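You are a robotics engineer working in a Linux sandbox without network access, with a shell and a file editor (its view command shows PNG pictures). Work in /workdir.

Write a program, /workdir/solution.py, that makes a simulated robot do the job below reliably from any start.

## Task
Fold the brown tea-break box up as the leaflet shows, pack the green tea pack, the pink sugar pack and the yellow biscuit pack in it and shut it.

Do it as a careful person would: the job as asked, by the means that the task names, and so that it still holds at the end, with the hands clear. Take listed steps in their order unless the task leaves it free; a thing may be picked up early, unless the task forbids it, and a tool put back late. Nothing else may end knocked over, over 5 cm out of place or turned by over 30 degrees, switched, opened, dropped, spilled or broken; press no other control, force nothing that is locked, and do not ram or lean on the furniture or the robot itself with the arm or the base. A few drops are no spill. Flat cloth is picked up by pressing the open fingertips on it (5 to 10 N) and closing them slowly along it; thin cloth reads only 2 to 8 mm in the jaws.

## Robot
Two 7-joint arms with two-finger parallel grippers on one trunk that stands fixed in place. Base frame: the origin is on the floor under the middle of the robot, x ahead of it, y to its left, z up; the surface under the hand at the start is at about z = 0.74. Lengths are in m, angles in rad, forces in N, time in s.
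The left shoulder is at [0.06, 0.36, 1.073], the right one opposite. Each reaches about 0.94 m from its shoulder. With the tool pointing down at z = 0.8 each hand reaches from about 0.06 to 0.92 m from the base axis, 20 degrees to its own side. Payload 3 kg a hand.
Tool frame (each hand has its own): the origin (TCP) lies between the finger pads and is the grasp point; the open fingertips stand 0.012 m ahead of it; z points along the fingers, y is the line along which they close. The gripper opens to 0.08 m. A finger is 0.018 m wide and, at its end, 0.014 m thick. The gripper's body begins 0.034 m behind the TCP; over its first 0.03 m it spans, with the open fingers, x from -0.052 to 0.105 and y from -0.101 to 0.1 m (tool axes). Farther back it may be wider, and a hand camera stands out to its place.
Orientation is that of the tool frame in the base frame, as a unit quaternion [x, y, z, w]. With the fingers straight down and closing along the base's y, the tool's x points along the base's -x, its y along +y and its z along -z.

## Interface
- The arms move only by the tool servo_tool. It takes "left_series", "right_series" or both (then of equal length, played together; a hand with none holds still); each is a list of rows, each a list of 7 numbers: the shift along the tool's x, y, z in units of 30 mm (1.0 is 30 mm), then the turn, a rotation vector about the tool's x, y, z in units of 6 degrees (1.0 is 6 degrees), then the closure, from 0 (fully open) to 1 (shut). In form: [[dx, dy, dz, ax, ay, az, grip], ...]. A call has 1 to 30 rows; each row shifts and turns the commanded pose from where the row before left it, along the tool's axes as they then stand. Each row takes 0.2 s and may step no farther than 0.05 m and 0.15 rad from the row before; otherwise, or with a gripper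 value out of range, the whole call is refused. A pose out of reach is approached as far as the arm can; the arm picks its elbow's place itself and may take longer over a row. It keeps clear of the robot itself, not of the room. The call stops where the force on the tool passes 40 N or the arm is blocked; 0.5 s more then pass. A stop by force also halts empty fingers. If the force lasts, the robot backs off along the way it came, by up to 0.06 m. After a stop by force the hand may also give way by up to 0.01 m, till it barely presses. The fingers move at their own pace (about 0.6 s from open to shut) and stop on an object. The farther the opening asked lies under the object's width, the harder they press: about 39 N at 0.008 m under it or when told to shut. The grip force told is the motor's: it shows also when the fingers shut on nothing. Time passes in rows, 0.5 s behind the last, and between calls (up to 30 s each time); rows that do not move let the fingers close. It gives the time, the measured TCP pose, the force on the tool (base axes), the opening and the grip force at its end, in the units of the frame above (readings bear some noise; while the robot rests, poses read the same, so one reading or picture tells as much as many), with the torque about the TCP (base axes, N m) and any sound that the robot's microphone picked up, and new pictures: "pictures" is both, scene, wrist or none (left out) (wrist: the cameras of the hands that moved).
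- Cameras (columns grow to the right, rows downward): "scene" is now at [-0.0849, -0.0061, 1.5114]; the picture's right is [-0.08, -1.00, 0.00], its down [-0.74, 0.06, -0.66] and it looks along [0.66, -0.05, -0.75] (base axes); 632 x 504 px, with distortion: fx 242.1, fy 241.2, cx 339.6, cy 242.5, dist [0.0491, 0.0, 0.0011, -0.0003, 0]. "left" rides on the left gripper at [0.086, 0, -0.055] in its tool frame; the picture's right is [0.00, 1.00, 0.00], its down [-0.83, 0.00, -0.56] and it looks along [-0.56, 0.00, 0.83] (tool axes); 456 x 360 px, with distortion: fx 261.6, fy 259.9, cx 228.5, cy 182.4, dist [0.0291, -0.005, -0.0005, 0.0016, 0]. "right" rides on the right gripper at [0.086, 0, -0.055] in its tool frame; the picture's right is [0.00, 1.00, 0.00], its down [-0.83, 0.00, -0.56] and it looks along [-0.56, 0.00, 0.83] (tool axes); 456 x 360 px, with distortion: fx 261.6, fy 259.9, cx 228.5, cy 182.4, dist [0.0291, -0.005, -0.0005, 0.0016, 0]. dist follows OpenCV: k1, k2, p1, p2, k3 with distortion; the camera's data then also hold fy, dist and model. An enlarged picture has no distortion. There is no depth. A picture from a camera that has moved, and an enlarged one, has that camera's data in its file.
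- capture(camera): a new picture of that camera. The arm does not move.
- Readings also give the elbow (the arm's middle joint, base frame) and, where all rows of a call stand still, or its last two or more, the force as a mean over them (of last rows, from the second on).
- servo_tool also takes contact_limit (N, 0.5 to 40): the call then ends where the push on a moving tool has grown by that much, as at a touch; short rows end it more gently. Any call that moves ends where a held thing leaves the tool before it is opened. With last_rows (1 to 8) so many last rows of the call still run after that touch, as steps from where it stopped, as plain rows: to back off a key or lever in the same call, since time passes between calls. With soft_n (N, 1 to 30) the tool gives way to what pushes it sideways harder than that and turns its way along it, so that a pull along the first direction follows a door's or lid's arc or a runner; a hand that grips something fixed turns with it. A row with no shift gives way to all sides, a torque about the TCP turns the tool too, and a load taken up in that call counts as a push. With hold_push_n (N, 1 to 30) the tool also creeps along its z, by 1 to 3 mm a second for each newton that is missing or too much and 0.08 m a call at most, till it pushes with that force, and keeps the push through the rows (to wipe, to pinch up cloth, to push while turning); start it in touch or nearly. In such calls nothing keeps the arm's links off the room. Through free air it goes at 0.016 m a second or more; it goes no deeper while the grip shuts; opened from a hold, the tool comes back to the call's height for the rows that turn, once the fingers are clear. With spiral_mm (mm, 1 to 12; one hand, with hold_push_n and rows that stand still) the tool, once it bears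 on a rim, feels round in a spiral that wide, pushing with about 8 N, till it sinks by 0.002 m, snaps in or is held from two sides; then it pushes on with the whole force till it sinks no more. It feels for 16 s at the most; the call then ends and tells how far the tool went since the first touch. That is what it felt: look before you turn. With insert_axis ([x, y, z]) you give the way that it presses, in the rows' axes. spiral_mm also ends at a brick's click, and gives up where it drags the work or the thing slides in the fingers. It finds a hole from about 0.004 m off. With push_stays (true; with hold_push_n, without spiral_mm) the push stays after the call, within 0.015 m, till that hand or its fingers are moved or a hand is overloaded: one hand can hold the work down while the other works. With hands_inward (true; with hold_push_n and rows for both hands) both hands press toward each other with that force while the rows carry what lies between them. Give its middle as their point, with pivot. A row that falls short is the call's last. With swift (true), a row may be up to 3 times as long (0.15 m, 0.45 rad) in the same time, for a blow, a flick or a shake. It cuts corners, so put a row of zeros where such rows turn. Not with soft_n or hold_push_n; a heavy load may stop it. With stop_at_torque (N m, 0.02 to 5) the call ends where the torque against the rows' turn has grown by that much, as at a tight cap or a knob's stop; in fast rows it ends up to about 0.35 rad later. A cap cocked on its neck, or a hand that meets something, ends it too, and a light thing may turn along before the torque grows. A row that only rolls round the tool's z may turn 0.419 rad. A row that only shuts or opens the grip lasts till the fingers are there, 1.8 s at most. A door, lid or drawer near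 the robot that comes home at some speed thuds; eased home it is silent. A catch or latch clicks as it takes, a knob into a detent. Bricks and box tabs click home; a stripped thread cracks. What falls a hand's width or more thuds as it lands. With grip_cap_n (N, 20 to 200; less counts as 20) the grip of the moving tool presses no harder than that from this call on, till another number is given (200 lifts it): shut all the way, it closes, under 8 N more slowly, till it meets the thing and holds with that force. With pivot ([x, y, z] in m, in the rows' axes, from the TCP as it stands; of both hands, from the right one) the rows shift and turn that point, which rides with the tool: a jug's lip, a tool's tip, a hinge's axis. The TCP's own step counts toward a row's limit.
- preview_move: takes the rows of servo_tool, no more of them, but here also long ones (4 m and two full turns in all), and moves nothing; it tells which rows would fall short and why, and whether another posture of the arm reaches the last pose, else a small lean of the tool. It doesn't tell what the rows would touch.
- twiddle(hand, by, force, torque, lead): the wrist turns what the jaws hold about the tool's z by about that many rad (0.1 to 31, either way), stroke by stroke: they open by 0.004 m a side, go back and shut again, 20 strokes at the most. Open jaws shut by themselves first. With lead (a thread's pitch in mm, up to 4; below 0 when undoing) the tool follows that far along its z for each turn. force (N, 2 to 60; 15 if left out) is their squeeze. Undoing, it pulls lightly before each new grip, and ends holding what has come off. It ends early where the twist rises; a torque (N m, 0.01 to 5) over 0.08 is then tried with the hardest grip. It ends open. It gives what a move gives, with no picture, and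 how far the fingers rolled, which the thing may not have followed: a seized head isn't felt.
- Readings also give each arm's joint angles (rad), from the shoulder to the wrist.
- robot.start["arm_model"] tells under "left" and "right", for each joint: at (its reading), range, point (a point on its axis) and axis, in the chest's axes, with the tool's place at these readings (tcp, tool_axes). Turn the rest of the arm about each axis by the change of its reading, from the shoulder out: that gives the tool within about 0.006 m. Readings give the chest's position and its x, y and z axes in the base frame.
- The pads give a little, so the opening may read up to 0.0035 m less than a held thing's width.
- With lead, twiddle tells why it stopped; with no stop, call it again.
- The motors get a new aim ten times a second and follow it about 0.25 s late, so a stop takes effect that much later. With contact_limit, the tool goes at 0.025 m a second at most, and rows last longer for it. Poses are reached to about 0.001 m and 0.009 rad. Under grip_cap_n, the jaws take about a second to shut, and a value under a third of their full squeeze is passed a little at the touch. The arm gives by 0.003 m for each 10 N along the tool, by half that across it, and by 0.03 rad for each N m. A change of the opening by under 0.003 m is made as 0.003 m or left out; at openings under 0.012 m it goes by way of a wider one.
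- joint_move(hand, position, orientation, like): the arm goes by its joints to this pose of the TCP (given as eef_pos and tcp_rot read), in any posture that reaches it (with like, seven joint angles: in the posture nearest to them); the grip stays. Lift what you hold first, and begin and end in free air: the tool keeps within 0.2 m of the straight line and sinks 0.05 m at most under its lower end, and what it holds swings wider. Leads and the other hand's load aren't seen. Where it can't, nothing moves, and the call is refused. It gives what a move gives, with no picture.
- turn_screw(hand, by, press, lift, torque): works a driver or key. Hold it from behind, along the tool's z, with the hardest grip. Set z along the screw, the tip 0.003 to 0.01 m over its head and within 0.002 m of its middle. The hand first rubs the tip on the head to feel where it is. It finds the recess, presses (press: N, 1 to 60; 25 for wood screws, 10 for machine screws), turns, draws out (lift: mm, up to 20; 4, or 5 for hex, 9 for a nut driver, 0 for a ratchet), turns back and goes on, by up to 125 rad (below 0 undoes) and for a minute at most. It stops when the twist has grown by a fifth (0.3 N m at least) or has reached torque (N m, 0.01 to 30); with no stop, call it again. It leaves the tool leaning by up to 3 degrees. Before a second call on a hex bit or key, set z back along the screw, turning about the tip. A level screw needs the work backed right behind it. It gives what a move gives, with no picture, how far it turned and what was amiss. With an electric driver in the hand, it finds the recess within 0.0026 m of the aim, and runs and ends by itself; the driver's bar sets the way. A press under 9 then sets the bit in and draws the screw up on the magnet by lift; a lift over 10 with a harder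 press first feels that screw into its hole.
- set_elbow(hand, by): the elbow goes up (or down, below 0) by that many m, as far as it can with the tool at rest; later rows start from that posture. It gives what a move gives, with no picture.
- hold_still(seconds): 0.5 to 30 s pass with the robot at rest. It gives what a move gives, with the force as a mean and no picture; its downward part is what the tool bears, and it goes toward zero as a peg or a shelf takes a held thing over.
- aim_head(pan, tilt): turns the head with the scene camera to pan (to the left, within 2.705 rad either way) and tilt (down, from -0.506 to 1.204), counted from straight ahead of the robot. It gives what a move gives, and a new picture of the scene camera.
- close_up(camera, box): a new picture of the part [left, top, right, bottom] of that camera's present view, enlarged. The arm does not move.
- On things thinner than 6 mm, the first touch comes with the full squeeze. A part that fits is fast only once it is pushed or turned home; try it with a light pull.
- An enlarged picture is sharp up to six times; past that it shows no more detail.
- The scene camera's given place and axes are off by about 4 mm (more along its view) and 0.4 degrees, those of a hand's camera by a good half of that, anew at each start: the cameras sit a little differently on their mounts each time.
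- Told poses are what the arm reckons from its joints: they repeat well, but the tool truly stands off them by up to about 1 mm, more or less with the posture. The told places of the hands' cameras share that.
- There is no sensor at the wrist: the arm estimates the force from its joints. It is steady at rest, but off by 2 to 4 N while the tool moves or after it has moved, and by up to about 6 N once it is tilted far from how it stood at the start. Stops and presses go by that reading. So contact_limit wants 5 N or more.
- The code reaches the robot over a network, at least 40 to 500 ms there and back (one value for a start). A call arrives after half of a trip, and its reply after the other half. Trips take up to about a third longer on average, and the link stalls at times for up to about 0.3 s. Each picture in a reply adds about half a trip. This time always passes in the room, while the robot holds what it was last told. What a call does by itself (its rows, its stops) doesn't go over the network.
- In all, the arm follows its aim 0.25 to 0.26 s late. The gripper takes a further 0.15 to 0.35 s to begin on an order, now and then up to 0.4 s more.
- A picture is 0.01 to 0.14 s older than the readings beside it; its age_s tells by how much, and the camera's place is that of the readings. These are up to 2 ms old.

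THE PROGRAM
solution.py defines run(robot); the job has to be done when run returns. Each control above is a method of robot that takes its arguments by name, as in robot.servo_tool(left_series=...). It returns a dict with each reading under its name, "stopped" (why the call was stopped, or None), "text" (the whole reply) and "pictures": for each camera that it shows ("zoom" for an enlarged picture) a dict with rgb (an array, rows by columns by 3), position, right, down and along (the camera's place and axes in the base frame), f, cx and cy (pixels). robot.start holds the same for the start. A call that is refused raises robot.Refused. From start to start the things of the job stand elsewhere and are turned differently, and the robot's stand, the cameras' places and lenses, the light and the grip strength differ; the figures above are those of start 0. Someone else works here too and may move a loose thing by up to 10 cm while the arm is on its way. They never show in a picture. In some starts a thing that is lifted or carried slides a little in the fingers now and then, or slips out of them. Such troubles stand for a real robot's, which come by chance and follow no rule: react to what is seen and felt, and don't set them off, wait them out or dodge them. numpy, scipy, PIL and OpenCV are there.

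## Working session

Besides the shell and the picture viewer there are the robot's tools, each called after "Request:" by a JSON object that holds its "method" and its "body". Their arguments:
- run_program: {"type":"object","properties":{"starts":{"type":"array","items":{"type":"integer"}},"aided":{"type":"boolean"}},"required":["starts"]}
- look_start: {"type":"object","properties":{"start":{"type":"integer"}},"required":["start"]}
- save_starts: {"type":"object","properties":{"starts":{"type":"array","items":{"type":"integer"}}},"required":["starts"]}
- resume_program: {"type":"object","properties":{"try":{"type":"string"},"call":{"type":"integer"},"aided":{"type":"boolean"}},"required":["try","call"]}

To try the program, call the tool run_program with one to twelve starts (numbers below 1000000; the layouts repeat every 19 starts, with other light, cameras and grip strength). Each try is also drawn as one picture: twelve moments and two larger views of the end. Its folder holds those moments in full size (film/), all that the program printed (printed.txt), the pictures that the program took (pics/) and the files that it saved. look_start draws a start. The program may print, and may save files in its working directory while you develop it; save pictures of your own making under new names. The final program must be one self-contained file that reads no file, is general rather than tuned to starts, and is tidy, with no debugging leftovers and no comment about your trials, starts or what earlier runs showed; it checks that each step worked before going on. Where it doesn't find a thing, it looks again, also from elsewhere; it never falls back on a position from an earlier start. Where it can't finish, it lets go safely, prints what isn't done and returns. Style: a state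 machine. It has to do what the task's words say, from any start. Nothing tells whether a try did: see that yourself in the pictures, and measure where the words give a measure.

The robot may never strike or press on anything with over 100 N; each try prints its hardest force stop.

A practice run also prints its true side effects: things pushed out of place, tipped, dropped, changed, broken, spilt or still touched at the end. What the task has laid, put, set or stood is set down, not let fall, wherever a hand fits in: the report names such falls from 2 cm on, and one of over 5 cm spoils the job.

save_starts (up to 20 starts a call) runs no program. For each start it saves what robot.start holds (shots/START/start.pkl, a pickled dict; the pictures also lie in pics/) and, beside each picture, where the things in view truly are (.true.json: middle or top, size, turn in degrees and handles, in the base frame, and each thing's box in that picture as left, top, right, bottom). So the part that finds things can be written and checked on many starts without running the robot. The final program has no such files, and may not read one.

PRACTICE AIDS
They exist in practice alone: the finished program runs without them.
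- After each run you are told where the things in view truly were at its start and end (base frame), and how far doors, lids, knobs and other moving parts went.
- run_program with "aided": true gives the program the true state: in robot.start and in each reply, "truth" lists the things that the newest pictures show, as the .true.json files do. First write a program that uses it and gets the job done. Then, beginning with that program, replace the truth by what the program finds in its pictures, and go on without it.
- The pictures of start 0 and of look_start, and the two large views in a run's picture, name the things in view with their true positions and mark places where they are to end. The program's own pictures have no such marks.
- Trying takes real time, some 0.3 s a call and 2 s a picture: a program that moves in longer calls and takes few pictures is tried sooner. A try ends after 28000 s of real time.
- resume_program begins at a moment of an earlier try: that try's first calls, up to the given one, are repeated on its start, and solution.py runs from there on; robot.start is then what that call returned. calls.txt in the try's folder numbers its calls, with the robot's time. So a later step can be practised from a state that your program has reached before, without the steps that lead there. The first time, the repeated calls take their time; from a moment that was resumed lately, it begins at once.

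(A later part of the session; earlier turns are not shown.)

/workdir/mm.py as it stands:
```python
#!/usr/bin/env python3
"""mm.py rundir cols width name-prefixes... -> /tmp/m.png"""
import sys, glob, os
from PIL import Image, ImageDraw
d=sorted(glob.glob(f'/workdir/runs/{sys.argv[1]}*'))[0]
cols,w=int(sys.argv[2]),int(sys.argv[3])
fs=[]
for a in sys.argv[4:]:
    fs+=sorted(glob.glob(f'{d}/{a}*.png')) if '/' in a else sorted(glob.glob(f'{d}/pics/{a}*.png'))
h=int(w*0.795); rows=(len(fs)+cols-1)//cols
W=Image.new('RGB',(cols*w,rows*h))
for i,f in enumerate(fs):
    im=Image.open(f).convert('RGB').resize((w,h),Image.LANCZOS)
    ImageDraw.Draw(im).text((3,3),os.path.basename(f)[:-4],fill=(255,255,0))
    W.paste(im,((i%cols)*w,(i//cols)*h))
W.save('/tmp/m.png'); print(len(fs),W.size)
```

```bash
cd /workdir && cat parts/d_poses.py
```

```text
# ------------------------------------------------------------------------------------ poses at the box

OPEN = 80.0
# Reaching out from these postures, the left elbow swings clear of the right arm, which keeps off the wall.
PARKED_JOINTS = {-1: (-0.45, -0.36, 0.36, 2.69, 0.18, 0.8, -0.23), 1: (-0.2, -0.34, 0.11, 2.69, 0.05, 0.79, -0.14)}
BASE_DEPTH, FRONT_REACH = 118.0, 180.4  # from the back crease to the front crease and to the front edge

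# The outline of the gripper's body, counterweight and camera, in the tool's axes.
GRIPPER = vec(*product((-20, 20), np.linspace(-101, 101, 21), (-34,)), *product((-52,), (-25, 0, 25), (-48,)),
              *product(range(30, 111, 10), (-13, 13), (-55,)))

# A grip on the front wall: the hand, the place along X, the camera's side, the lean toward it.
Grip = namedtuple("Grip", "side x camera lean reach", defaults=(46.5,))
# Two fingertips on the back wall: the place along X, the camera's side along Y, the lean toward Y.
Pin = namedtuple("Pin", "x camera lean")


def parked(side, z):
    return Pose(vec(450, -side * 400, z + 240), DOWN, OPEN)


def aside(box, side, y=-59):
    """Beside the box, with the camera outward."""
    return box.pose((side * 215, y, 115), leaning(side * EX, 15), side * EX, OPEN)


def abreast(box, side):
    """Beside the box, with the camera toward the front."""
    return box.pose((side * 230, -40, 115), -EZ, -EY, OPEN)


def peering(box, side):
    """Beside the box, with the camera looking low across its top."""
    return box.pose((side * 215, -20, 135), leaning(side * EX, 35), side * EX, OPEN)


def on_back_wall(box, pin, z):
    return box.pose((pin.x, 97, z), leaning(EY, pin.lean), pin.camera * EY, OPEN, (9 * pin.camera, 0, 12))


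def on_flap(box, side, z):
    return box.pose((side * 205, 0, z), leaning(side * EX, 15), side * EX, OPEN, (9, 0, 12))


def on_rim(box, side, z, x=56, y=-60):
    return box.pose((side * x, y, z), leaning(-EY, 10), -EY, 60)


def at_front_edge(box, grip, angle, bite, lean, depth=0, corner=0, rock=0, gap=OPEN):
    """The front pad against the blank's front edge, with the base raised about the back crease.

    corner: the side of the pad that leads, +1 at the camera.  rock: the lean away from the camera.
    """
    reach, camera = FRONT_REACH - bite, grip.camera * EX
    tilt = turn(EZ, 4 * corner * grip.camera) @ turn(EY, -rock * grip.camera)
    return box.pose(vec(grip.x, 59 - reach * cos(angle), reach * sin(angle)) + 9 * corner * camera,
                    tilt @ leaning(-EY, lean), tilt @ camera, gap, (9 * corner, grip.camera * gap / 2, 12 - depth))


# The pad catches the card's end with one corner and lifts it by friction.  It rocks about that corner
# till the other is well under the card, and takes the edge on its face there.
# For each step: the base's angle, the hand's lean, the pad's depth, its leading corner and its rock.
EDGE_WALK = [(2, 2.6, 0, 1, 0), (7.5, 2.6, 0, 1, 0), (7.5, 2.6, 0.3, 0.5, 13), (7.5, 2.6, 1, 0.4, 26),
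             (7.5, 2.6, 2.8, 0, 26), (7.5, 2.6, 7, -1, 26), (7.5, 2.6, 7, -1, 0), (13, 9, 7, 0, 0)]


def on_front_wall(box, grip, angle, gap=0, base=0, hand=None):
    """The jaws round the front wall at an angle; base: how far the base is raised."""
    fold, tilt = turn(-EX, angle - 90), turn(-EX, (hand or angle) - 90)
    crease = vec(grip.x, 59 - BASE_DEPTH * cos(base), CARD / 2 + BASE_DEPTH * sin(base))
    camera = grip.camera * EX
    return box.pose(crease + fold @ EZ * grip.reach, tilt @ leaning(camera, grip.lean), tilt @ camera,
                    gap, (0, 0, 0))


def behind_lid(box, side, angle, bite, under=0):
    """The shut fingers against the far edge of a wing, with the lid raised about the back crease."""
    normal, edge = unit([side * 0.34, 0.94, 0]), unit([side * 0.94, -0.34, 0])
    x, reach = np.interp(angle, [40, 70], [106, 120]), np.interp(angle, [40, 50, 90], [164, 162.5, 145])
    point = vec(side * x, 59 + reach * cos(angle) + 1.5 * sin(angle), max(1 + reach * sin(angle) - under, 2))
    return box.pose(point - bite * normal, leaning(edge, 22), edge, 0, (9, side * 14, 12))


def on_back(box, side, angle, reach, x=80):
    """The shut fingers on the outside of the back wall or lid, folded far over the base.

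    The hand tilts with the lid, which keeps the gripper's body above the tuck flap.
    """
    point = (side * x, 59 + reach * cos(angle) + 1.5 * sin(angle), 1.5 + reach * sin(angle) - 1.5 * cos(angle))
    return box.pose(point, turn(EX, angle - 163) @ leaning(side * EX, 16), side * EX, 0, (9, side * 14, 12))


def behind_ear(box, side, y, z=30, x=128):
    return box.pose((side * x, y, z), leaning(side * EX, 30), side * EX, 0, (0, side * 14, 12))


def inner_finger(box, side, point, gap, across, lean=0, swing=0):
    """The jaws across the side wall; the point lies on the inner fingertip, across from its pad."""
    front = turn(EZ, side * swing) @ -EY
    return box.pose(point, leaning(front, lean), front, gap, (0, side * (gap / 2 + across), 12))


# For each ear: its angle, the fingertip's distance from the ear's crease and from the wall's crease,
# and the hand's lean and swing.  The ears are bent far past square, since they spring back.
EAR_STROKES = {
    "front ear": [(-34, 46, 90, 10, 0), (-34, 46, 34, 10, 0), (-15, 42, 34, 10, 0), (15, 38, 34, 8, 0),
                  (45, 38, 34, 5, 0), (75, 38, 34, 0, 0), (100, 38, 34, 0, 0), (120, 38, 34, 0, 0),
                  (131, 40, 34, 0, 0)],
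    "back ear": [(-10, 84, 56, 33, 36), (-10, 78, 38, 33, 36), (-8, 60, 38, 33, 36), (4, 52, 38, 33, 26),
                 (22, 48, 37, 33, 12), (45, 44, 36, 34, 0), (70, 41, 36, 35, 0), (100, 40, 36, 36, 4),
                 (126, 40, 36, 36, 8), (139, 46, 36, 36, 10)]}


def ear_stroke(box, side, ear, wall):
    end = 1 if ear == "back ear" else -1
    up, inward = vec(0, end * cos(wall), sin(wall)), vec(0, -end * sin(wall), cos(wall))
    return [inner_finger(box, side, vec(side * (100 + out * cos(angle)), end * 59, CARD / 2)
                         + up * height + inward * out * sin(angle), OPEN, 7, lean, swing)
            for angle, out, height, lean, swing in EAR_STROKES[ear]]


def over_wall(box, side, x, z, gap):
    return box.pose((side * x, -30, z), -EZ, -EY, gap)


def at_wing(box, side, x, y, gap, z=136):
    """The hand from the side, closing along Y; the point is the inner corner of the front pad."""
    return box.pose((side * x, y, z), leaning(side * EX, 52), side * EX, gap, (-9, side * gap / 2, 12))


def on_lid(angle, reach, out=CARD / 2):
    """Y and Z of a point on the outside of the lid, which stands an angle above shut."""
    return vec(59 - reach * cos(angle) + out * sin(angle), 64.5 + reach * sin(angle) + out * cos(angle))


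def on_tuck(lid, slant, reach, out=CARD / 2):
    """Y and Z of a point on the outside of the tuck flap, which slants forward from upright."""
    return on_lid(lid, 114.5, 0) + reach * vec(-sin(slant), cos(slant)) + out * vec(cos(slant), sin(slant))


def over_lid(box, side, point, tilt, gap, x, lean=0, spot=(0, 0)):
    """The hand above the lid, closing along Y, with its wrist tilted toward the front.

    spot: what is put at the point, as the front (-1) or back (1) pad and a place along the tool's z.
    """
    return box.pose((side * x, *point), turn(EX, tilt) @ leaning(side * EX, lean), side * EX, gap,
                    (0, -side * spot[0] * gap / 2, spot[1]))


def astride(box, side, front, back):
    """The two fingertips at two points (Y and Z)."""
    span = back - vec(*front)
    return over_lid(box, side, back, heading(*span), min(OPEN, np.linalg.norm(span)), 35, spot=(1, 12))


def pinching_lid(box, side, lid):
    """One fingertip on the lid and one on the tuck flap, which is bent under it."""
    return astride(box, side, on_tuck(lid, 204 - lid, 42), on_lid(lid, 55))


def gentle_gap(name):
    """The opening that holds a pack with about 20 N; the full squeeze would dent it."""
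    return PACKS[name][1] - 5


def pack_grip(side, place, z, gap):
    """The jaws across a pack, with the fingertips z above the table."""
    roll = wrap(side * (place.yaw - 180), middle=30, period=180)
    rot = turn(EZ, side * roll) @ DOWN
    return Pose(place.world((0, 0, z)) + rot @ vec(8, 0, -12), rot, gap)


def leeway(side, pose, tall):
    """How far the gripper's body is from what is tall, and the arm from being folded up or stretched out."""
    reach = np.linalg.norm(pose.backed(200).pos[:2] - SHOULDER[side])
    return min(tall.clearance(pose.world(GRIPPER)), reach - 305, 775 - reach)


def can_grip(side, grip, tall, low, margin):
    """Whether the hand has leeway, and its open fingertips are clear of what is low."""
    tips = vec(*product((-9, 9), (-54, -40, 40, 54), (12,)))
    return min(leeway(side, grip, tall), low.clearance(grip.world(tips))) > margin


def sliding_stroke(side, name, place, tall, low, floor):
    """For a pack that cannot be gripped where it is: a pose on its top, and a shift that frees it."""
    points, grip = pack_points(name, place), pack_grip(side, place, 0, OPEN)
    if can_grip(side, grip, tall, low, 5):
        return None
    presses = [Place(*place.origin[:2], side * roll, place.origin[2])
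               .pose((0, 0, PACKS[name][2]), leaning(-EX, lean), -EX, 20, (9, 0, 12))
               for lean, roll in product((2, 22), (0, 45, 90, -45, -90, 135, 180))]
    for distance, angle in product(range(30, 151, 20), range(0, 360, 30)):
        path = np.outer(range(0, distance + 1, 10), (cos(angle), sin(angle), 0))
        if (can_grip(side, grip.moved(path[-1]), tall, low, 22)
                and floor.clearance(np.vstack(path[2:, None] + points)) > 4):
            rooms = [min(20, *(leeway(side, press.moved(shift), tall) for shift in path)) for press in presses]
            if max(rooms) > 5:
                return presses[np.argmax(rooms)], path[-1]
    return None


def drag_places(start, goal, farthest=np.inf, shape=None):
    """Places that lead the box from one to another, turning about the blank's middle.

    A flat shape is drawn back wherever it would reach past x = farthest.
    """
    swing, middle = wrap(goal.yaw - start.yaw), vec(0, 50, 0)
    a, b = start.world(middle), goal.world(middle)
    places = []
    for share in np.linspace(0, 1, 2 + int(max(abs(swing) / 10, np.linalg.norm(b - a) / 40))):
        yaw = start.yaw + swing * share
        x, y, z = a + (b - a) * share - turn(EZ, yaw) @ middle
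        if shape and share:
            outlines = panel_outlines(dict(shape, x=x, y=y, yaw=yaw))
            x -= max(np.concatenate(outlines)[:, 0].max() - farthest, 0)
        places.append(Place(x, y, yaw, z))
    return places


def lifting_options(box):
    """Ways to pin the blank with one hand and lift its front edge with the other, likeliest first."""
    options = []
    for side, x, camera, (pin_camera, lean) in product(HAND, (-45, 45), (-1, 1), ((-1, 32), (1, 16), (1, 4))):
        grip, pin = Grip(side, x, camera, 0), Pin(-20 * np.sign(x), pin_camera, lean)
        lifter, holder = at_front_edge(box, grip, 20, 0, 20).backed(200), on_back_wall(box, pin, 0).backed(200)
        rolls = vec(swing_and_roll(side, lifter.rot)[3], swing_and_roll(-side, holder.rot)[3])
        apart = side * (holder.pos[1] - lifter.pos[1])
        cramped = sum(max(390 - np.linalg.norm(pose.pos[:2] - SHOULDER[hand]), 0)
                      for hand, pose in ((side, lifter), (-side, holder)))
        if np.all(abs(rolls - 60) < 135):
            options.append((apart + 3 * lean - 2 * cramped - 0.4 * abs(rolls - 60).sum(), grip, pin))
    return [option[1:] for option in sorted(options, reverse=True)]


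def lifting_stages(box, grip, pin):
    """The poses that decide whether the arms can raise the front wall this way."""
    side, holding = grip.side, on_back_wall(box, pin, 0)
    return [{side: at_front_edge(box, grip, 0, -6, 3).raised(70), -side: holding.raised(70)},
            {side: at_front_edge(box, grip, 0, -6, 3), -side: holding},
            {side: at_front_edge(box, grip, 7.5, 2, 2.6, rock=26)},
            {side: at_front_edge(box, grip, 12, 2, 8)},
            {side: at_front_edge(box, grip, 28, 2, 22, 7)},
            {side: at_front_edge(box, grip, 39, 3, 22, 25)},
            {side: at_front_edge(box, grip, 39, 6, 22, 25, gap=0)},
            {-side: holding.raised(70)},
            {-side: parked(-side, box.origin[2])},
            {side: on_front_wall(box, grip, 72, base=30)},
            {side: on_front_wall(box, grip, 88, base=15)},
            {side: on_front_wall(box, grip, 90)},
            {side: on_front_wall(box, grip, 123)},
            {side: on_front_wall(box, grip, 73)}]


def dragging_options(places):
    """Grips for sliding the box along places, each with the number of places that it reaches."""
    options = []
    for side, camera in product(HAND, (-1, 1)):
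        grip = Grip(side, side * 45, camera, 0)
        pose = on_front_wall(places[0], grip, 90)
        rolls = swing_and_roll(side, pose.rot)[3] + side * (vec(*(p.yaw for p in places)) - places[0].yaw)
        count = np.argmax(np.append(abs(rolls - 60) > 128, True))
        for part_way in {count, count // 2} - {0, 1}:
            options.append(((part_way, -side * pose.pos[1] - abs(rolls[0] - 60)), grip, part_way))
    return [option[1:] for option in sorted(options, reverse=True)]


def pack_points(name, place, fingers=0):
    """Points that cover a pack on the table and, if wanted, a strip for the fingers at each side."""
    length, width, _ = PACKS[name]
    points = [(x, y, 0) for x in np.linspace(-length, length, 9) / 2 for y in np.linspace(-width, width, 5) / 2]
    return place.world(points + [(x, y * (width / 2 + fingers), 0) for x in (-20, 0, 20) for y in (-1, 1)])


def parking_spot(name, place, passage, others, surround):
    """The nearest place on the same side of the table where a pack is out of the way, or None."""
    side, spots = 1 if place.origin[1] < 0 else -1, []
    for x, y, yaw in product(range(390, 800, 10), range(190, 460, 10), (0, 90, place.yaw)):
        spot = Place(x, -side * y, yaw, place.origin[2])
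        spots.append((np.linalg.norm(spot.origin - place.origin) + abs(wrap(yaw - place.yaw, 0, 180)) / 2, spot))
    for _, spot in sorted(spots, key=lambda entry: entry[0]):
        points = pack_points(name, spot)
        way = np.linspace(place.origin, spot.origin - side * 55 * EY, 30)
        if (passage.clearance(points) > 16 and others.clearance(pack_points(name, spot, 32)) > 30
                and surround.clearance(np.vstack([points, way])) > 12):
            return spot
    return None
```

```bash
cd /workdir && ./mm.py 128_start195 3 600 000_scene 018_zoom 019_zoom 037_zoom 051_zoom 071_zoom film/00 film/01 film/02
```

```text
9 (1800, 1431)
```

```bash
cd /workdir && grep -n "def " parts/e_job.py | head -100; grep -n "slide\|sliding" parts/e_job.py
```

```text
43:def any_of(crease, angles):
48:def flap_at(side, angles):
52:def lying(back=18):
60:    def __init__(self, robot):
69:    def box(self):
73:    def table(self):
76:    def work_place(self, y=0.0, room=ROOM_UPRIGHT):
80:    def flat_place(self):
85:    def box_views(self, shape, hands, margin=35):
91:    def fit(self, views, shape, unsure):
99:    def sightings(self, hands):
109:    def look(self, hands=(), unsure=()):
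119:    def measure_folds(self, creases):
128:    def confirm_box(self, hands):
136:    def locate(self, name):
138:        def views():
156:    def park(self, *sides):
175:    def pin(self, side, pose_at, top, force):
190:    def unpin(self, side, height=70):
196:    def catch_edge(self, side, edge):
209:        def flat(angle, bite):
212:        def push():
236:    def holding(self, angle=None, gap=0):
239:    def take_front(self, grip):
241:        def hand(gap):
258:    def drag(self, places):
267:    def seat(self):
275:    def release_front(self):
293:    def hold_box(self, side, y, x=68, lean=10):
307:    def roll_flap(self, side):
311:        def finger(x, z):
314:        def on_ear(y, z):
341:    def right_flap(self, side, outer):
349:    def lock_wall(self, side):
376:    def pinch_wing(self, side, gap):
386:    def crease_tuck(self, side):
390:        def tuck(lid, slant, gap=0):
403:    def bend_tuck(self):
407:        def palm(y, z):
415:    def lower_lid(self):
419:        def on_tuck_flap(y, z, gap):
422:        def closing(lid, y, z):
443:    def inspect_lid(self):
454:    def draw_out(self, name):
473:    def pick(self, name, z):
491:    def loaded(self):
494:    def slip(self):
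501:    def carry(self, *waypoints, **options):
508:    def set_down(self):
519:    def let_go(self):
541:    def survey(self):
575:    def clear_table(self):
598:    def front_wall(self):
640:    def place_blank(self):
659:    def back_wall(self):
673:        def lid(angle, bite=3):
698:    def ears(self):
727:    def side_walls(self):
756:    def pack(self):
768:        def carrying(x, y, z, tilt=slot.tilt, gap=gentle_gap(name)):
793:    def wings(self):
811:    def shut(self):
836:    def step(self, state):
840:def let_go(job, robot):
847:def run(robot):
38:WING_IN = 80.5  # the least angle at which a wing slides in past its wall
240:        """Grip the front wall; closing, the jaws draw it upright and the crease slides under them."""
446:        Shutting slides the box, so the lid's angle is sought again once the box's place is known.
455:        """Find a pack, and slide it free if it is hemmed in or hard to reach; gives a hand and its place."""
464:            if not (stroke := strokes_left and sliding_stroke(side, name, place, *rooms)):
794:        """Fold each wing till it stands square enough to slide in past its wall."""
```

View /tmp/m.png

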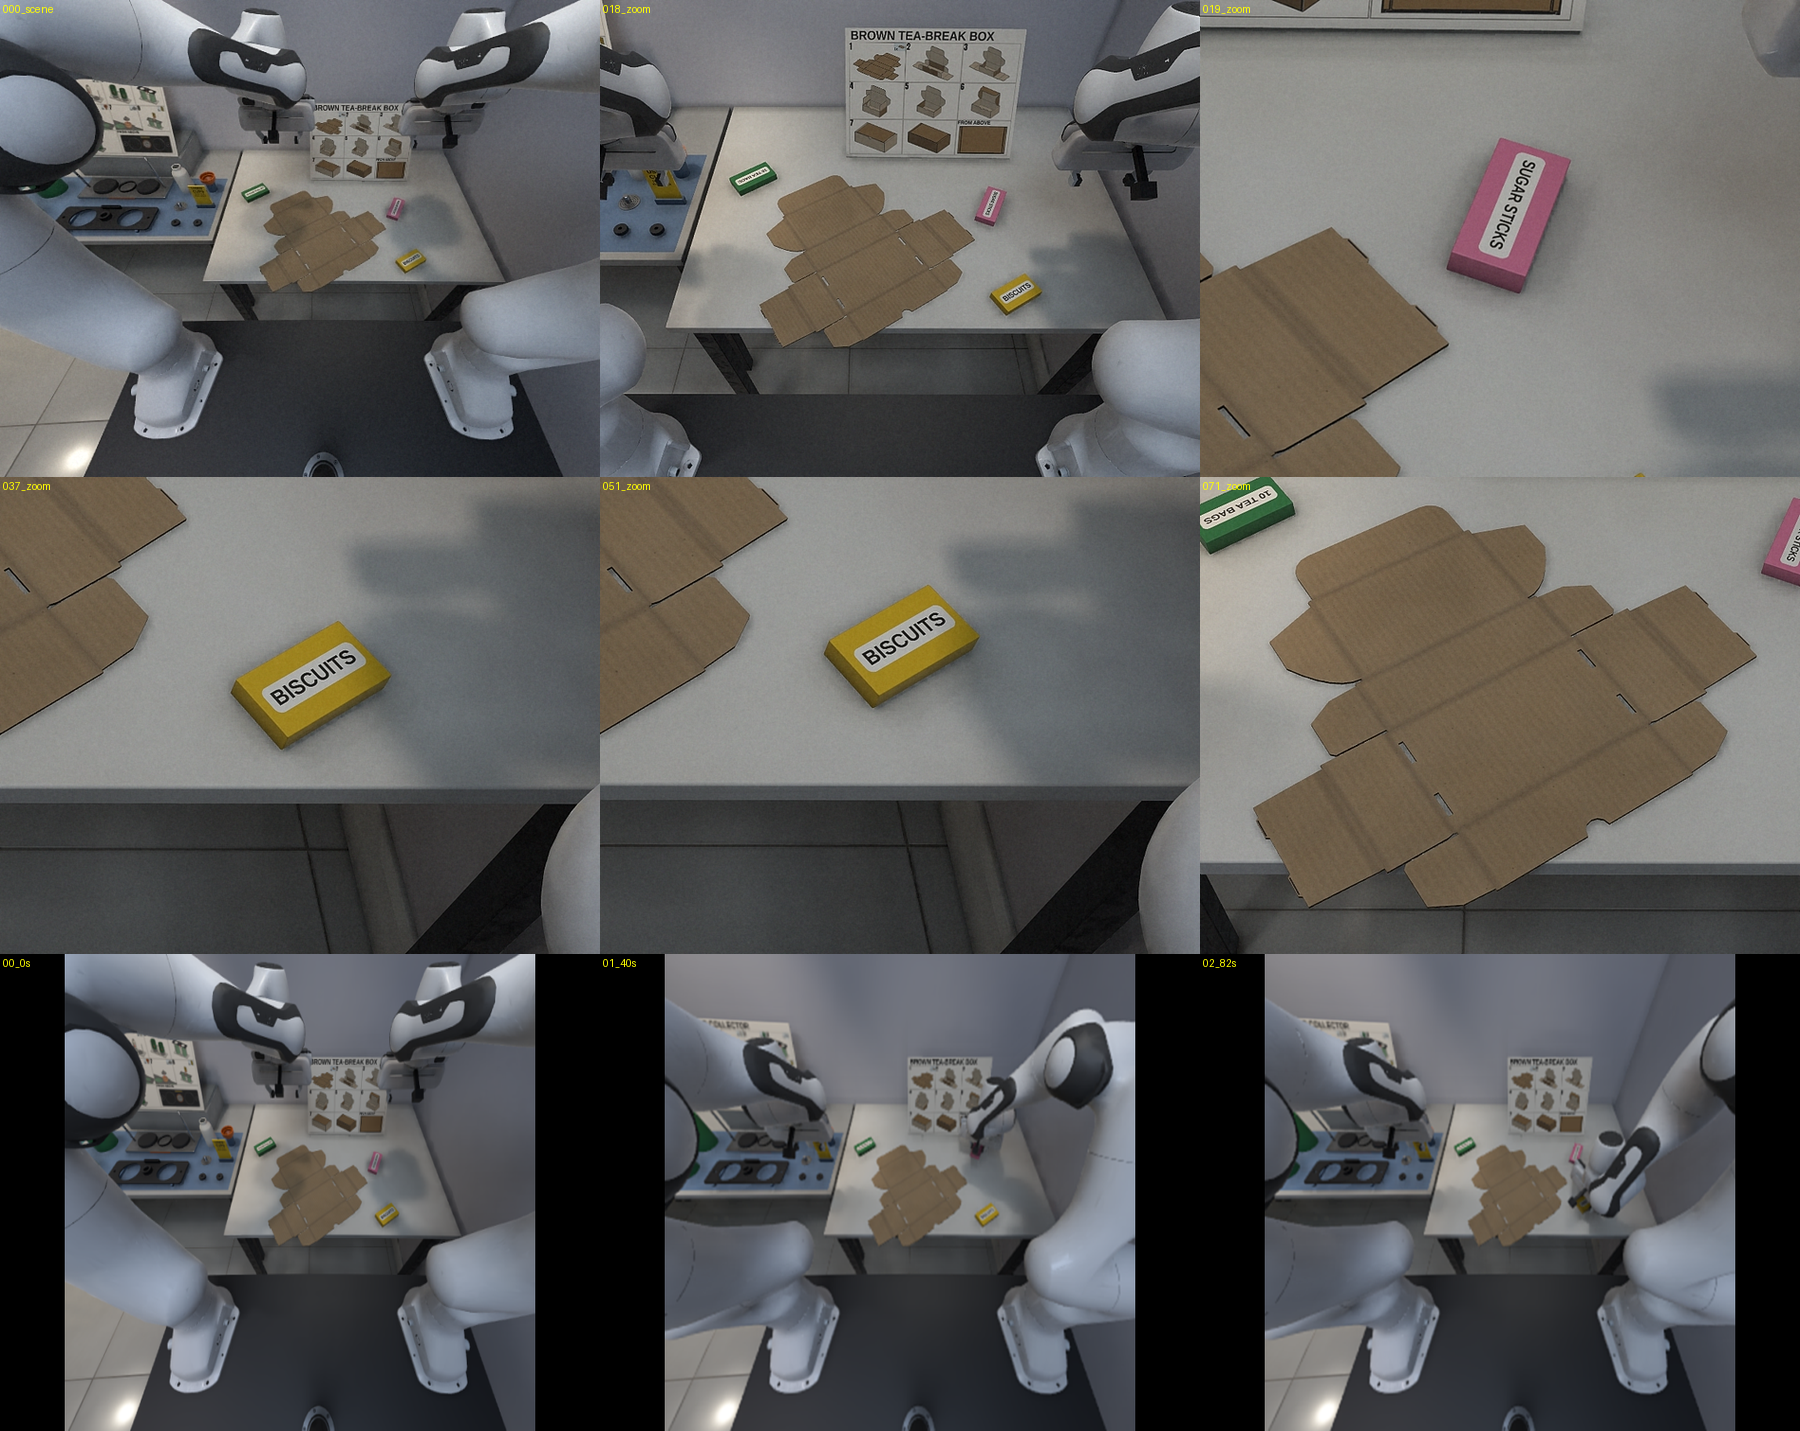

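```bash
cd /workdir && sed -n 130,195p parts/e_job.py; sed -n 450,600p parts/e_job.py; sed -n 754,792p parts/e_job.py; sed -n 828,900p parts/e_job.py
```

```text
        before = self.box
        self.look(hands)
        if np.linalg.norm(self.box.origin - before.origin) > 5 or abs(wrap(self.box.yaw - before.yaw)) > 2:
            raise Moved("the box was moved")
        return self.box

    def locate(self, name):
        """Find a pack on the table: where it was, anywhere, and at last with the hands' cameras."""
        def views():
            if name in self.packs:
                yield self.eyes.around(self.packs[name].origin, 180)
            self.park()
            yield self.eyes.whole_table()
            for x, roll in ((420, 0), (600, 0), (600, 120)):
                self.arms.move({side: [Pose(vec(x, -side * 300, self.table + 290),
                                            turn(EZ, side * roll) @ DOWN, OPEN)] for side in HAND})
                yield from map(self.eyes.from_hand, HAND)

        for view in views():
            if place := find_pack(view, name, self.table):
                self.packs[name] = place
                return place
        raise Trouble(f"the {name} pack is not found")

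    # ---- holding and letting go

    def park(self, *sides):
        """Take the hands up and out of the way, outward first so that they pass clear of the box."""
        sides = [side for side in sides or HAND if not self.arms.in_posture(side, PARKED_JOINTS[side])]
        paths, middle = {}, self.shape["y"] if self.shape else 0
        for side in sides:
            aim = self.arms.aim[side]
            x, y, z = aim.pos
            outside = vec(max(x, 420), -side * max(-side * y, 220 - side * middle), max(z, self.table + 140))
            paths[side] = [upright(side, aim)._replace(pos=outside)]
        with suppress(Stopped):
            self.arms.move(paths)
        for side in sides:
            home = partial(self.arms.take_posture, side, parked(side, self.table), PARKED_JOINTS[side])
            try:
                home()
            except Stopped:  # reaching forward draws the elbow in
                self.arms.go(side, Pose(vec(600, -side * 260, self.table + 270), DOWN, OPEN))
                home()

    def pin(self, side, pose_at, top, force):
        """Press with the fingertips on something whose top is at a height."""
        self.pins.add(side)
        self.arms.go(side, pose_at(top + 13))
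        self.arms.go(side, pose_at(top + 3.5), speed=40)
        before, sink = self.arms.force(side)[2], 1.0
        for _ in range(3):
            self.arms.go(side, pose_at(top).pushing(force * sink), speed=12)
            share = (before - self.arms.force(side)[2]) / force[2]
            if share < 0.25:
                raise Trouble("the fingertips do not bear on anything")
            if 0.8 < share < 1.05:
                return
            sink += 0.93 - share

    def unpin(self, side, height=70):
        aim = self.arms.aim[side].lasting(1)
        self.arms.go(side, aim.raised(12), speed=25)
        self.arms.go(side, aim.raised(height))
        self.pins.discard(side)

        self.shape = self.fit(views, self.shape, self.half_done).shape
        self.park()
        return self.shape["back"] + self.shape["lid"] > 176.5

    def draw_out(self, name):
        """Find a pack, and slide it free if it is hemmed in or hard to reach; gives a hand and its place."""
        arms, panels = self.arms, panel_outlines(self.shape)
        standing = [points for points in panels if points[:, 2].max() > self.table + 30]
        others = [pack_corners(*pack) for pack in self.packs.items() if pack[0] != name]
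        rooms = Room(standing, self.barred), Room(standing + others), Room(panels + others, self.surround.taken)
        for strokes_left in (3, 2, 1, 0):
            place = self.locate(name)
            side = 1 if place.origin[1] < 0 else -1
            self.park(side)
            if not (stroke := strokes_left and sliding_stroke(side, name, place, *rooms)):
                return side, place
            press, shift = stroke
            arms.arrive({side: [press.moved(shift).raised(215), press.raised(215), press.raised(25)]}, speed=140)
            self.pin(side, press.raised, 0, -13 * EZ)
            arms.go(side, arms.aim[side].moved(shift), speed=30)
            self.unpin(side, 215)
            self.park(side)

    def pick(self, name, z):
        """Grip a pack across its width and lift it; gives the hand."""
        side, place = self.draw_out(name)
        hover, gap = pack_grip(side, place, 65, OPEN), gentle_gap(name)
        self.arms.arrive({side: [hover.raised(175), hover]})
        seen = find_pack(self.eyes.from_hand(side), name, self.table, place.origin, 200)
        if not seen or np.linalg.norm(seen.origin - place.origin) > 12 or abs(wrap(seen.yaw - place.yaw, 0, 180)) > 8:
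            raise Moved(f"the {name} pack was moved")
        self.packs[name] = seen
        self.arms.go(side, pack_grip(side, seen, 32, OPEN), speed=120)
        if self.arms.feel(side, pack_grip(side, seen, z, OPEN), 10):
            raise Moved(f"the fingers came down on the {name} pack")
        self.arms.go(side, pack_grip(side, seen, z, gap).lasting(6))
        self.load = Load(side, name, np.zeros(3), [])
        self.load = self.load._replace(seat=self.slip())
        self.carry(pack_grip(side, seen, CARRY_Z, gap), speed=100)
        return side

    def loaded(self):
        return 1.5 < self.arms.gap(self.load.side) - gentle_gap(self.load.name) < 8

    def slip(self):
        """How far the carried pack has slid along the tool's x and z, and how far it has pitched."""
        side, name, seat, _ = self.load
        if not self.loaded():
            raise Slipped(f"the {name} pack is not in the fingers")
        return pack_in_hand(self.eyes.from_hand(side), name, self.arms.pose(side)) - seat

    def carry(self, *waypoints, **options):
        side, name, _, way_back = self.load
        self.arms.arrive({side: waypoints}, loose=True, **options)
        if not self.loaded():
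            raise Slipped(f"the {name} pack slipped out of the fingers")
        way_back += waypoints

    def set_down(self):
        """Lower the carried pack till it bears on the table, and let it go."""
        side, arms = self.load.side, self.arms
        aim = arms.aim[side].lasting(1)
        if self.loaded():
            with suppress(Stopped):
                arms.go(side, aim.raised(self.table + 14 - aim.pos[2]), speed=20, contact_limit=6)
        free = arms.aim[side].opened(min(arms.gap(side) + 14, OPEN))
        self.load = None
        arms.go(side, free, free.backed(70).lasting(1), loose=True)

    def let_go(self):
        """Release whatever the hands hold or press, and take them clear."""
        if self.load:
            if self.loaded():
                self.arms.go(self.load.side, *self.load.way_back[::-1] or [self.arms.aim[self.load.side]], loose=True)
            self.set_down()
        for side in HAND:
            if side not in self.pins and not (self.grip and self.grip.side == side):
                aim = self.arms.aim[side].lasting(1)
                if aim.pos[2] < self.table + 235:
                    free, (x, y, z) = aim.opened(max(aim.gap, 30)), -90 * aim.rot[:, 2]
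                    with suppress(Stopped):
                        self.arms.go(side, free, free.moved(vec(max(x, 0), y, z)).lasting(1), speed=90, loose=True)
                self.park(side)
        for side in list(self.pins):
            self.unpin(side)
        if self.grip:
            self.release_front()
        self.park()

    # ---- the states

    def survey(self):
        """Find the blank, and learn from several views of it how the cameras sit."""
        self.park()
        table = self.eyes.whole_table()
        x, y = brownest_spot(table, TABLE_HEIGHT)
        shape = search_box(table, dict(FLAT, x=x - 50, y=y, z=TABLE_HEIGHT, yaw=-90), 70, 180)
        shape = fit_box([table], shape, dict(x=20, y=20, yaw=8)).shape
        middle = place_of(shape).world((0, 60, 0))
        views = [self.eyes.around(middle, 270)]
        for ahead, roll in ((-40, 0), (40, 170)):
            self.arms.move({side: [Pose(middle + (ahead, -side * 180, 170), turn(EZ, side * roll) @ DOWN, OPEN)]
                            for side in HAND})
            views += map(self.eyes.from_hand, HAND)
        self.park()
        table = self.eyes.whole_table()
        for free in (dict(z=10), {}):
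            for mount in self.eyes.mounts.values():
                mount[:] = 0
            fit = fit_box(views + [table], shape, dict(x=20, y=20, yaw=3, **free), MOUNT_SPREAD,
                          reaches=(20, 14, 8, 4, 2.5, 2.5))
            if abs(fit.shape["z"] - TABLE_HEIGHT) > 7:
                break
        found, sought = sum(fit.support.values())
        if found < 0.88 * sought:
            raise Moved("the views of the blank do not agree")
        self.shape = fit.shape
        self.packs = {name: find_pack(table, name, self.table) or self.locate(name) for name in PACKS}
        things = panel_outlines(self.shape) + [pack_corners(*pack) for pack in self.packs.items()]
        self.surround = surroundings(table, self.table, things)
        self.barred = barred_places(table, self.table, self.surround, middle[0] + 100)
        behind = self.surround.taken[:, abs(Room.YS) < 140].any(axis=1) & (Room.XS > middle[0] + 100)
        self.far_limit = Room.XS[behind].min(initial=Room.XS[-1])
        return State.CLEAR_TABLE

    def clear_table(self):
        """Move aside the packs that lie where the blank or the fingers will pass."""
        places = drag_places(self.box, self.flat_place(), self.far_limit - 15, self.shape)
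        places += [self.work_place(y, room) for y in (-50, 50) for room in (ROOM_UPRIGHT, ROOM_FLAT)]
        outlines = []
        for index, place in enumerate(places):
            upright = {"back": 90} if index >= len(places) - 4 else {}
            outlines += panel_outlines(dict(self.shape, x=place.origin[0], y=place.origin[1], yaw=place.yaw, **upright))
        outlines.append(self.work_place().world([(x, y, 0) for x in (-270, 270) for y in (-60, 0)]))
        passage = Room(outlines)
        for name, place in self.packs.items():
            if passage.clearance(pack_points(name, place)) > 8:
                continue
            others = Room([pack_corners(*pack) for pack in self.packs.items() if pack[0] != name])
            if spot := parking_spot(name, place, passage, others, self.surround):
                side = self.pick(name, 6)
                self.carry(pack_grip(side, spot, CARRY_Z, gentle_gap(name)), speed=150)
                self.set_down()
                self.packs[name] = spot
                self.arms.go(side, self.arms.aim[side].raised(100))
                self.park(side)
        return State.FRONT_WALL

    def front_wall(self):
        """Raise the base by the front edge, grip the front wall and bring it down upright."""
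        self.look(unsure=lying())
        return State.SIDE_WALLS

    def pack(self):
        """Lay the packs side by side on the base, clear of the walls where the lid's flaps go."""
        self.park()
        view = self.look()[0]
        names = [name for name in SLOTS if not pack_in_box(view, name, self.box)]
        if not names:
            return State.WINGS
        arms, name = self.arms, names[0]
        slot, (length, width, _) = SLOTS[name], PACKS[name]
        side = self.pick(name, slot.pick_z)
        box = self.box

        def carrying(x, y, z, tilt=slot.tilt, gap=gentle_gap(name)):
            return box.pose((x, y - 8, z), leaning(EX, tilt), -EY, gap)

        lane, aim = carrying(side * 268, -15, CARRY_Z, 0), arms.aim[side]
        outside = vec(aim.pos[0], -side * max(-side * aim.pos[1], -side * lane.pos[1]), aim.pos[2])
        self.carry(aim._replace(pos=outside), aim._replace(pos=lane.pos), lane, speed=180)
        self.look([side])
        box = self.box
        self.carry(carrying(side * 240, -15, 100, 0), carrying(slot.down_x, 0, 100))
        forward, down, pitch = self.slip()
        if abs(forward) > 12 or abs(down) > 6 or abs(pitch) > 8:
            raise Slipped(f"the {name} pack slid in the fingers")
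        y, z = min(8, 56.5 - length / 2) + forward, slot.final_z + max(down, 0)
        arms.go(side, carrying(slot.down_x, forward, 85))
        if not arms.feel(side, carrying(slot.down_x, forward, z), 8):
            arms.feel(side, carrying(slot.final_x, y, z), 8)
        elif arms.pose(side).pos[2] > self.table + 65:
            raise Slipped(f"the {name} pack came down on the rim")
        free = arms.aim[side].opened(width + 5, 5)
        self.load = None
        del self.packs[name]
        arms.go(side, free, free.backed(70).lasting(1), carrying(0, -10, 100, 0, OPEN),
                carrying(side * 300, -40, 150, 0, OPEN), loose=True)
        return State.PACK

        if self.shape["tuck"] < 55:
            self.bend_tuck()
        self.lower_lid()
        self.park()
        if not self.inspect_lid():
            raise Trouble("the lid does not stay shut")
        return State.DONE

    def step(self, state):
        return getattr(self, state.name.lower())()


def let_go(job, robot):
    """Free the hands; a move that is stopped on the way is taken up again."""
    for _ in range(3):
        with suppress(Trouble, robot.Refused):
            return job.let_go()


def run(robot):
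    job, state, visits, setbacks = Job(robot), State.SURVEY, Counter(), Counter()
    while state is not State.DONE and visits[state] < 20 and setbacks[state] <= 4:
        visits[state] += 1
        try:
            state = job.step(state)
        except (Trouble, robot.Refused, ValueError) as trouble:
            print(f"Trying to {state.value}: {trouble}.")
            setbacks[state] += 0.5 if isinstance(trouble, (Moved, Slipped)) else 1
            let_go(job, robot)
    if state is State.DONE:
        print("The box is folded, packed and shut.")
    else:
        let_go(job, robot)
        states = list(State)
        print("Not done:", "; ".join(left.value for left in states[states.index(state):-1]))
```

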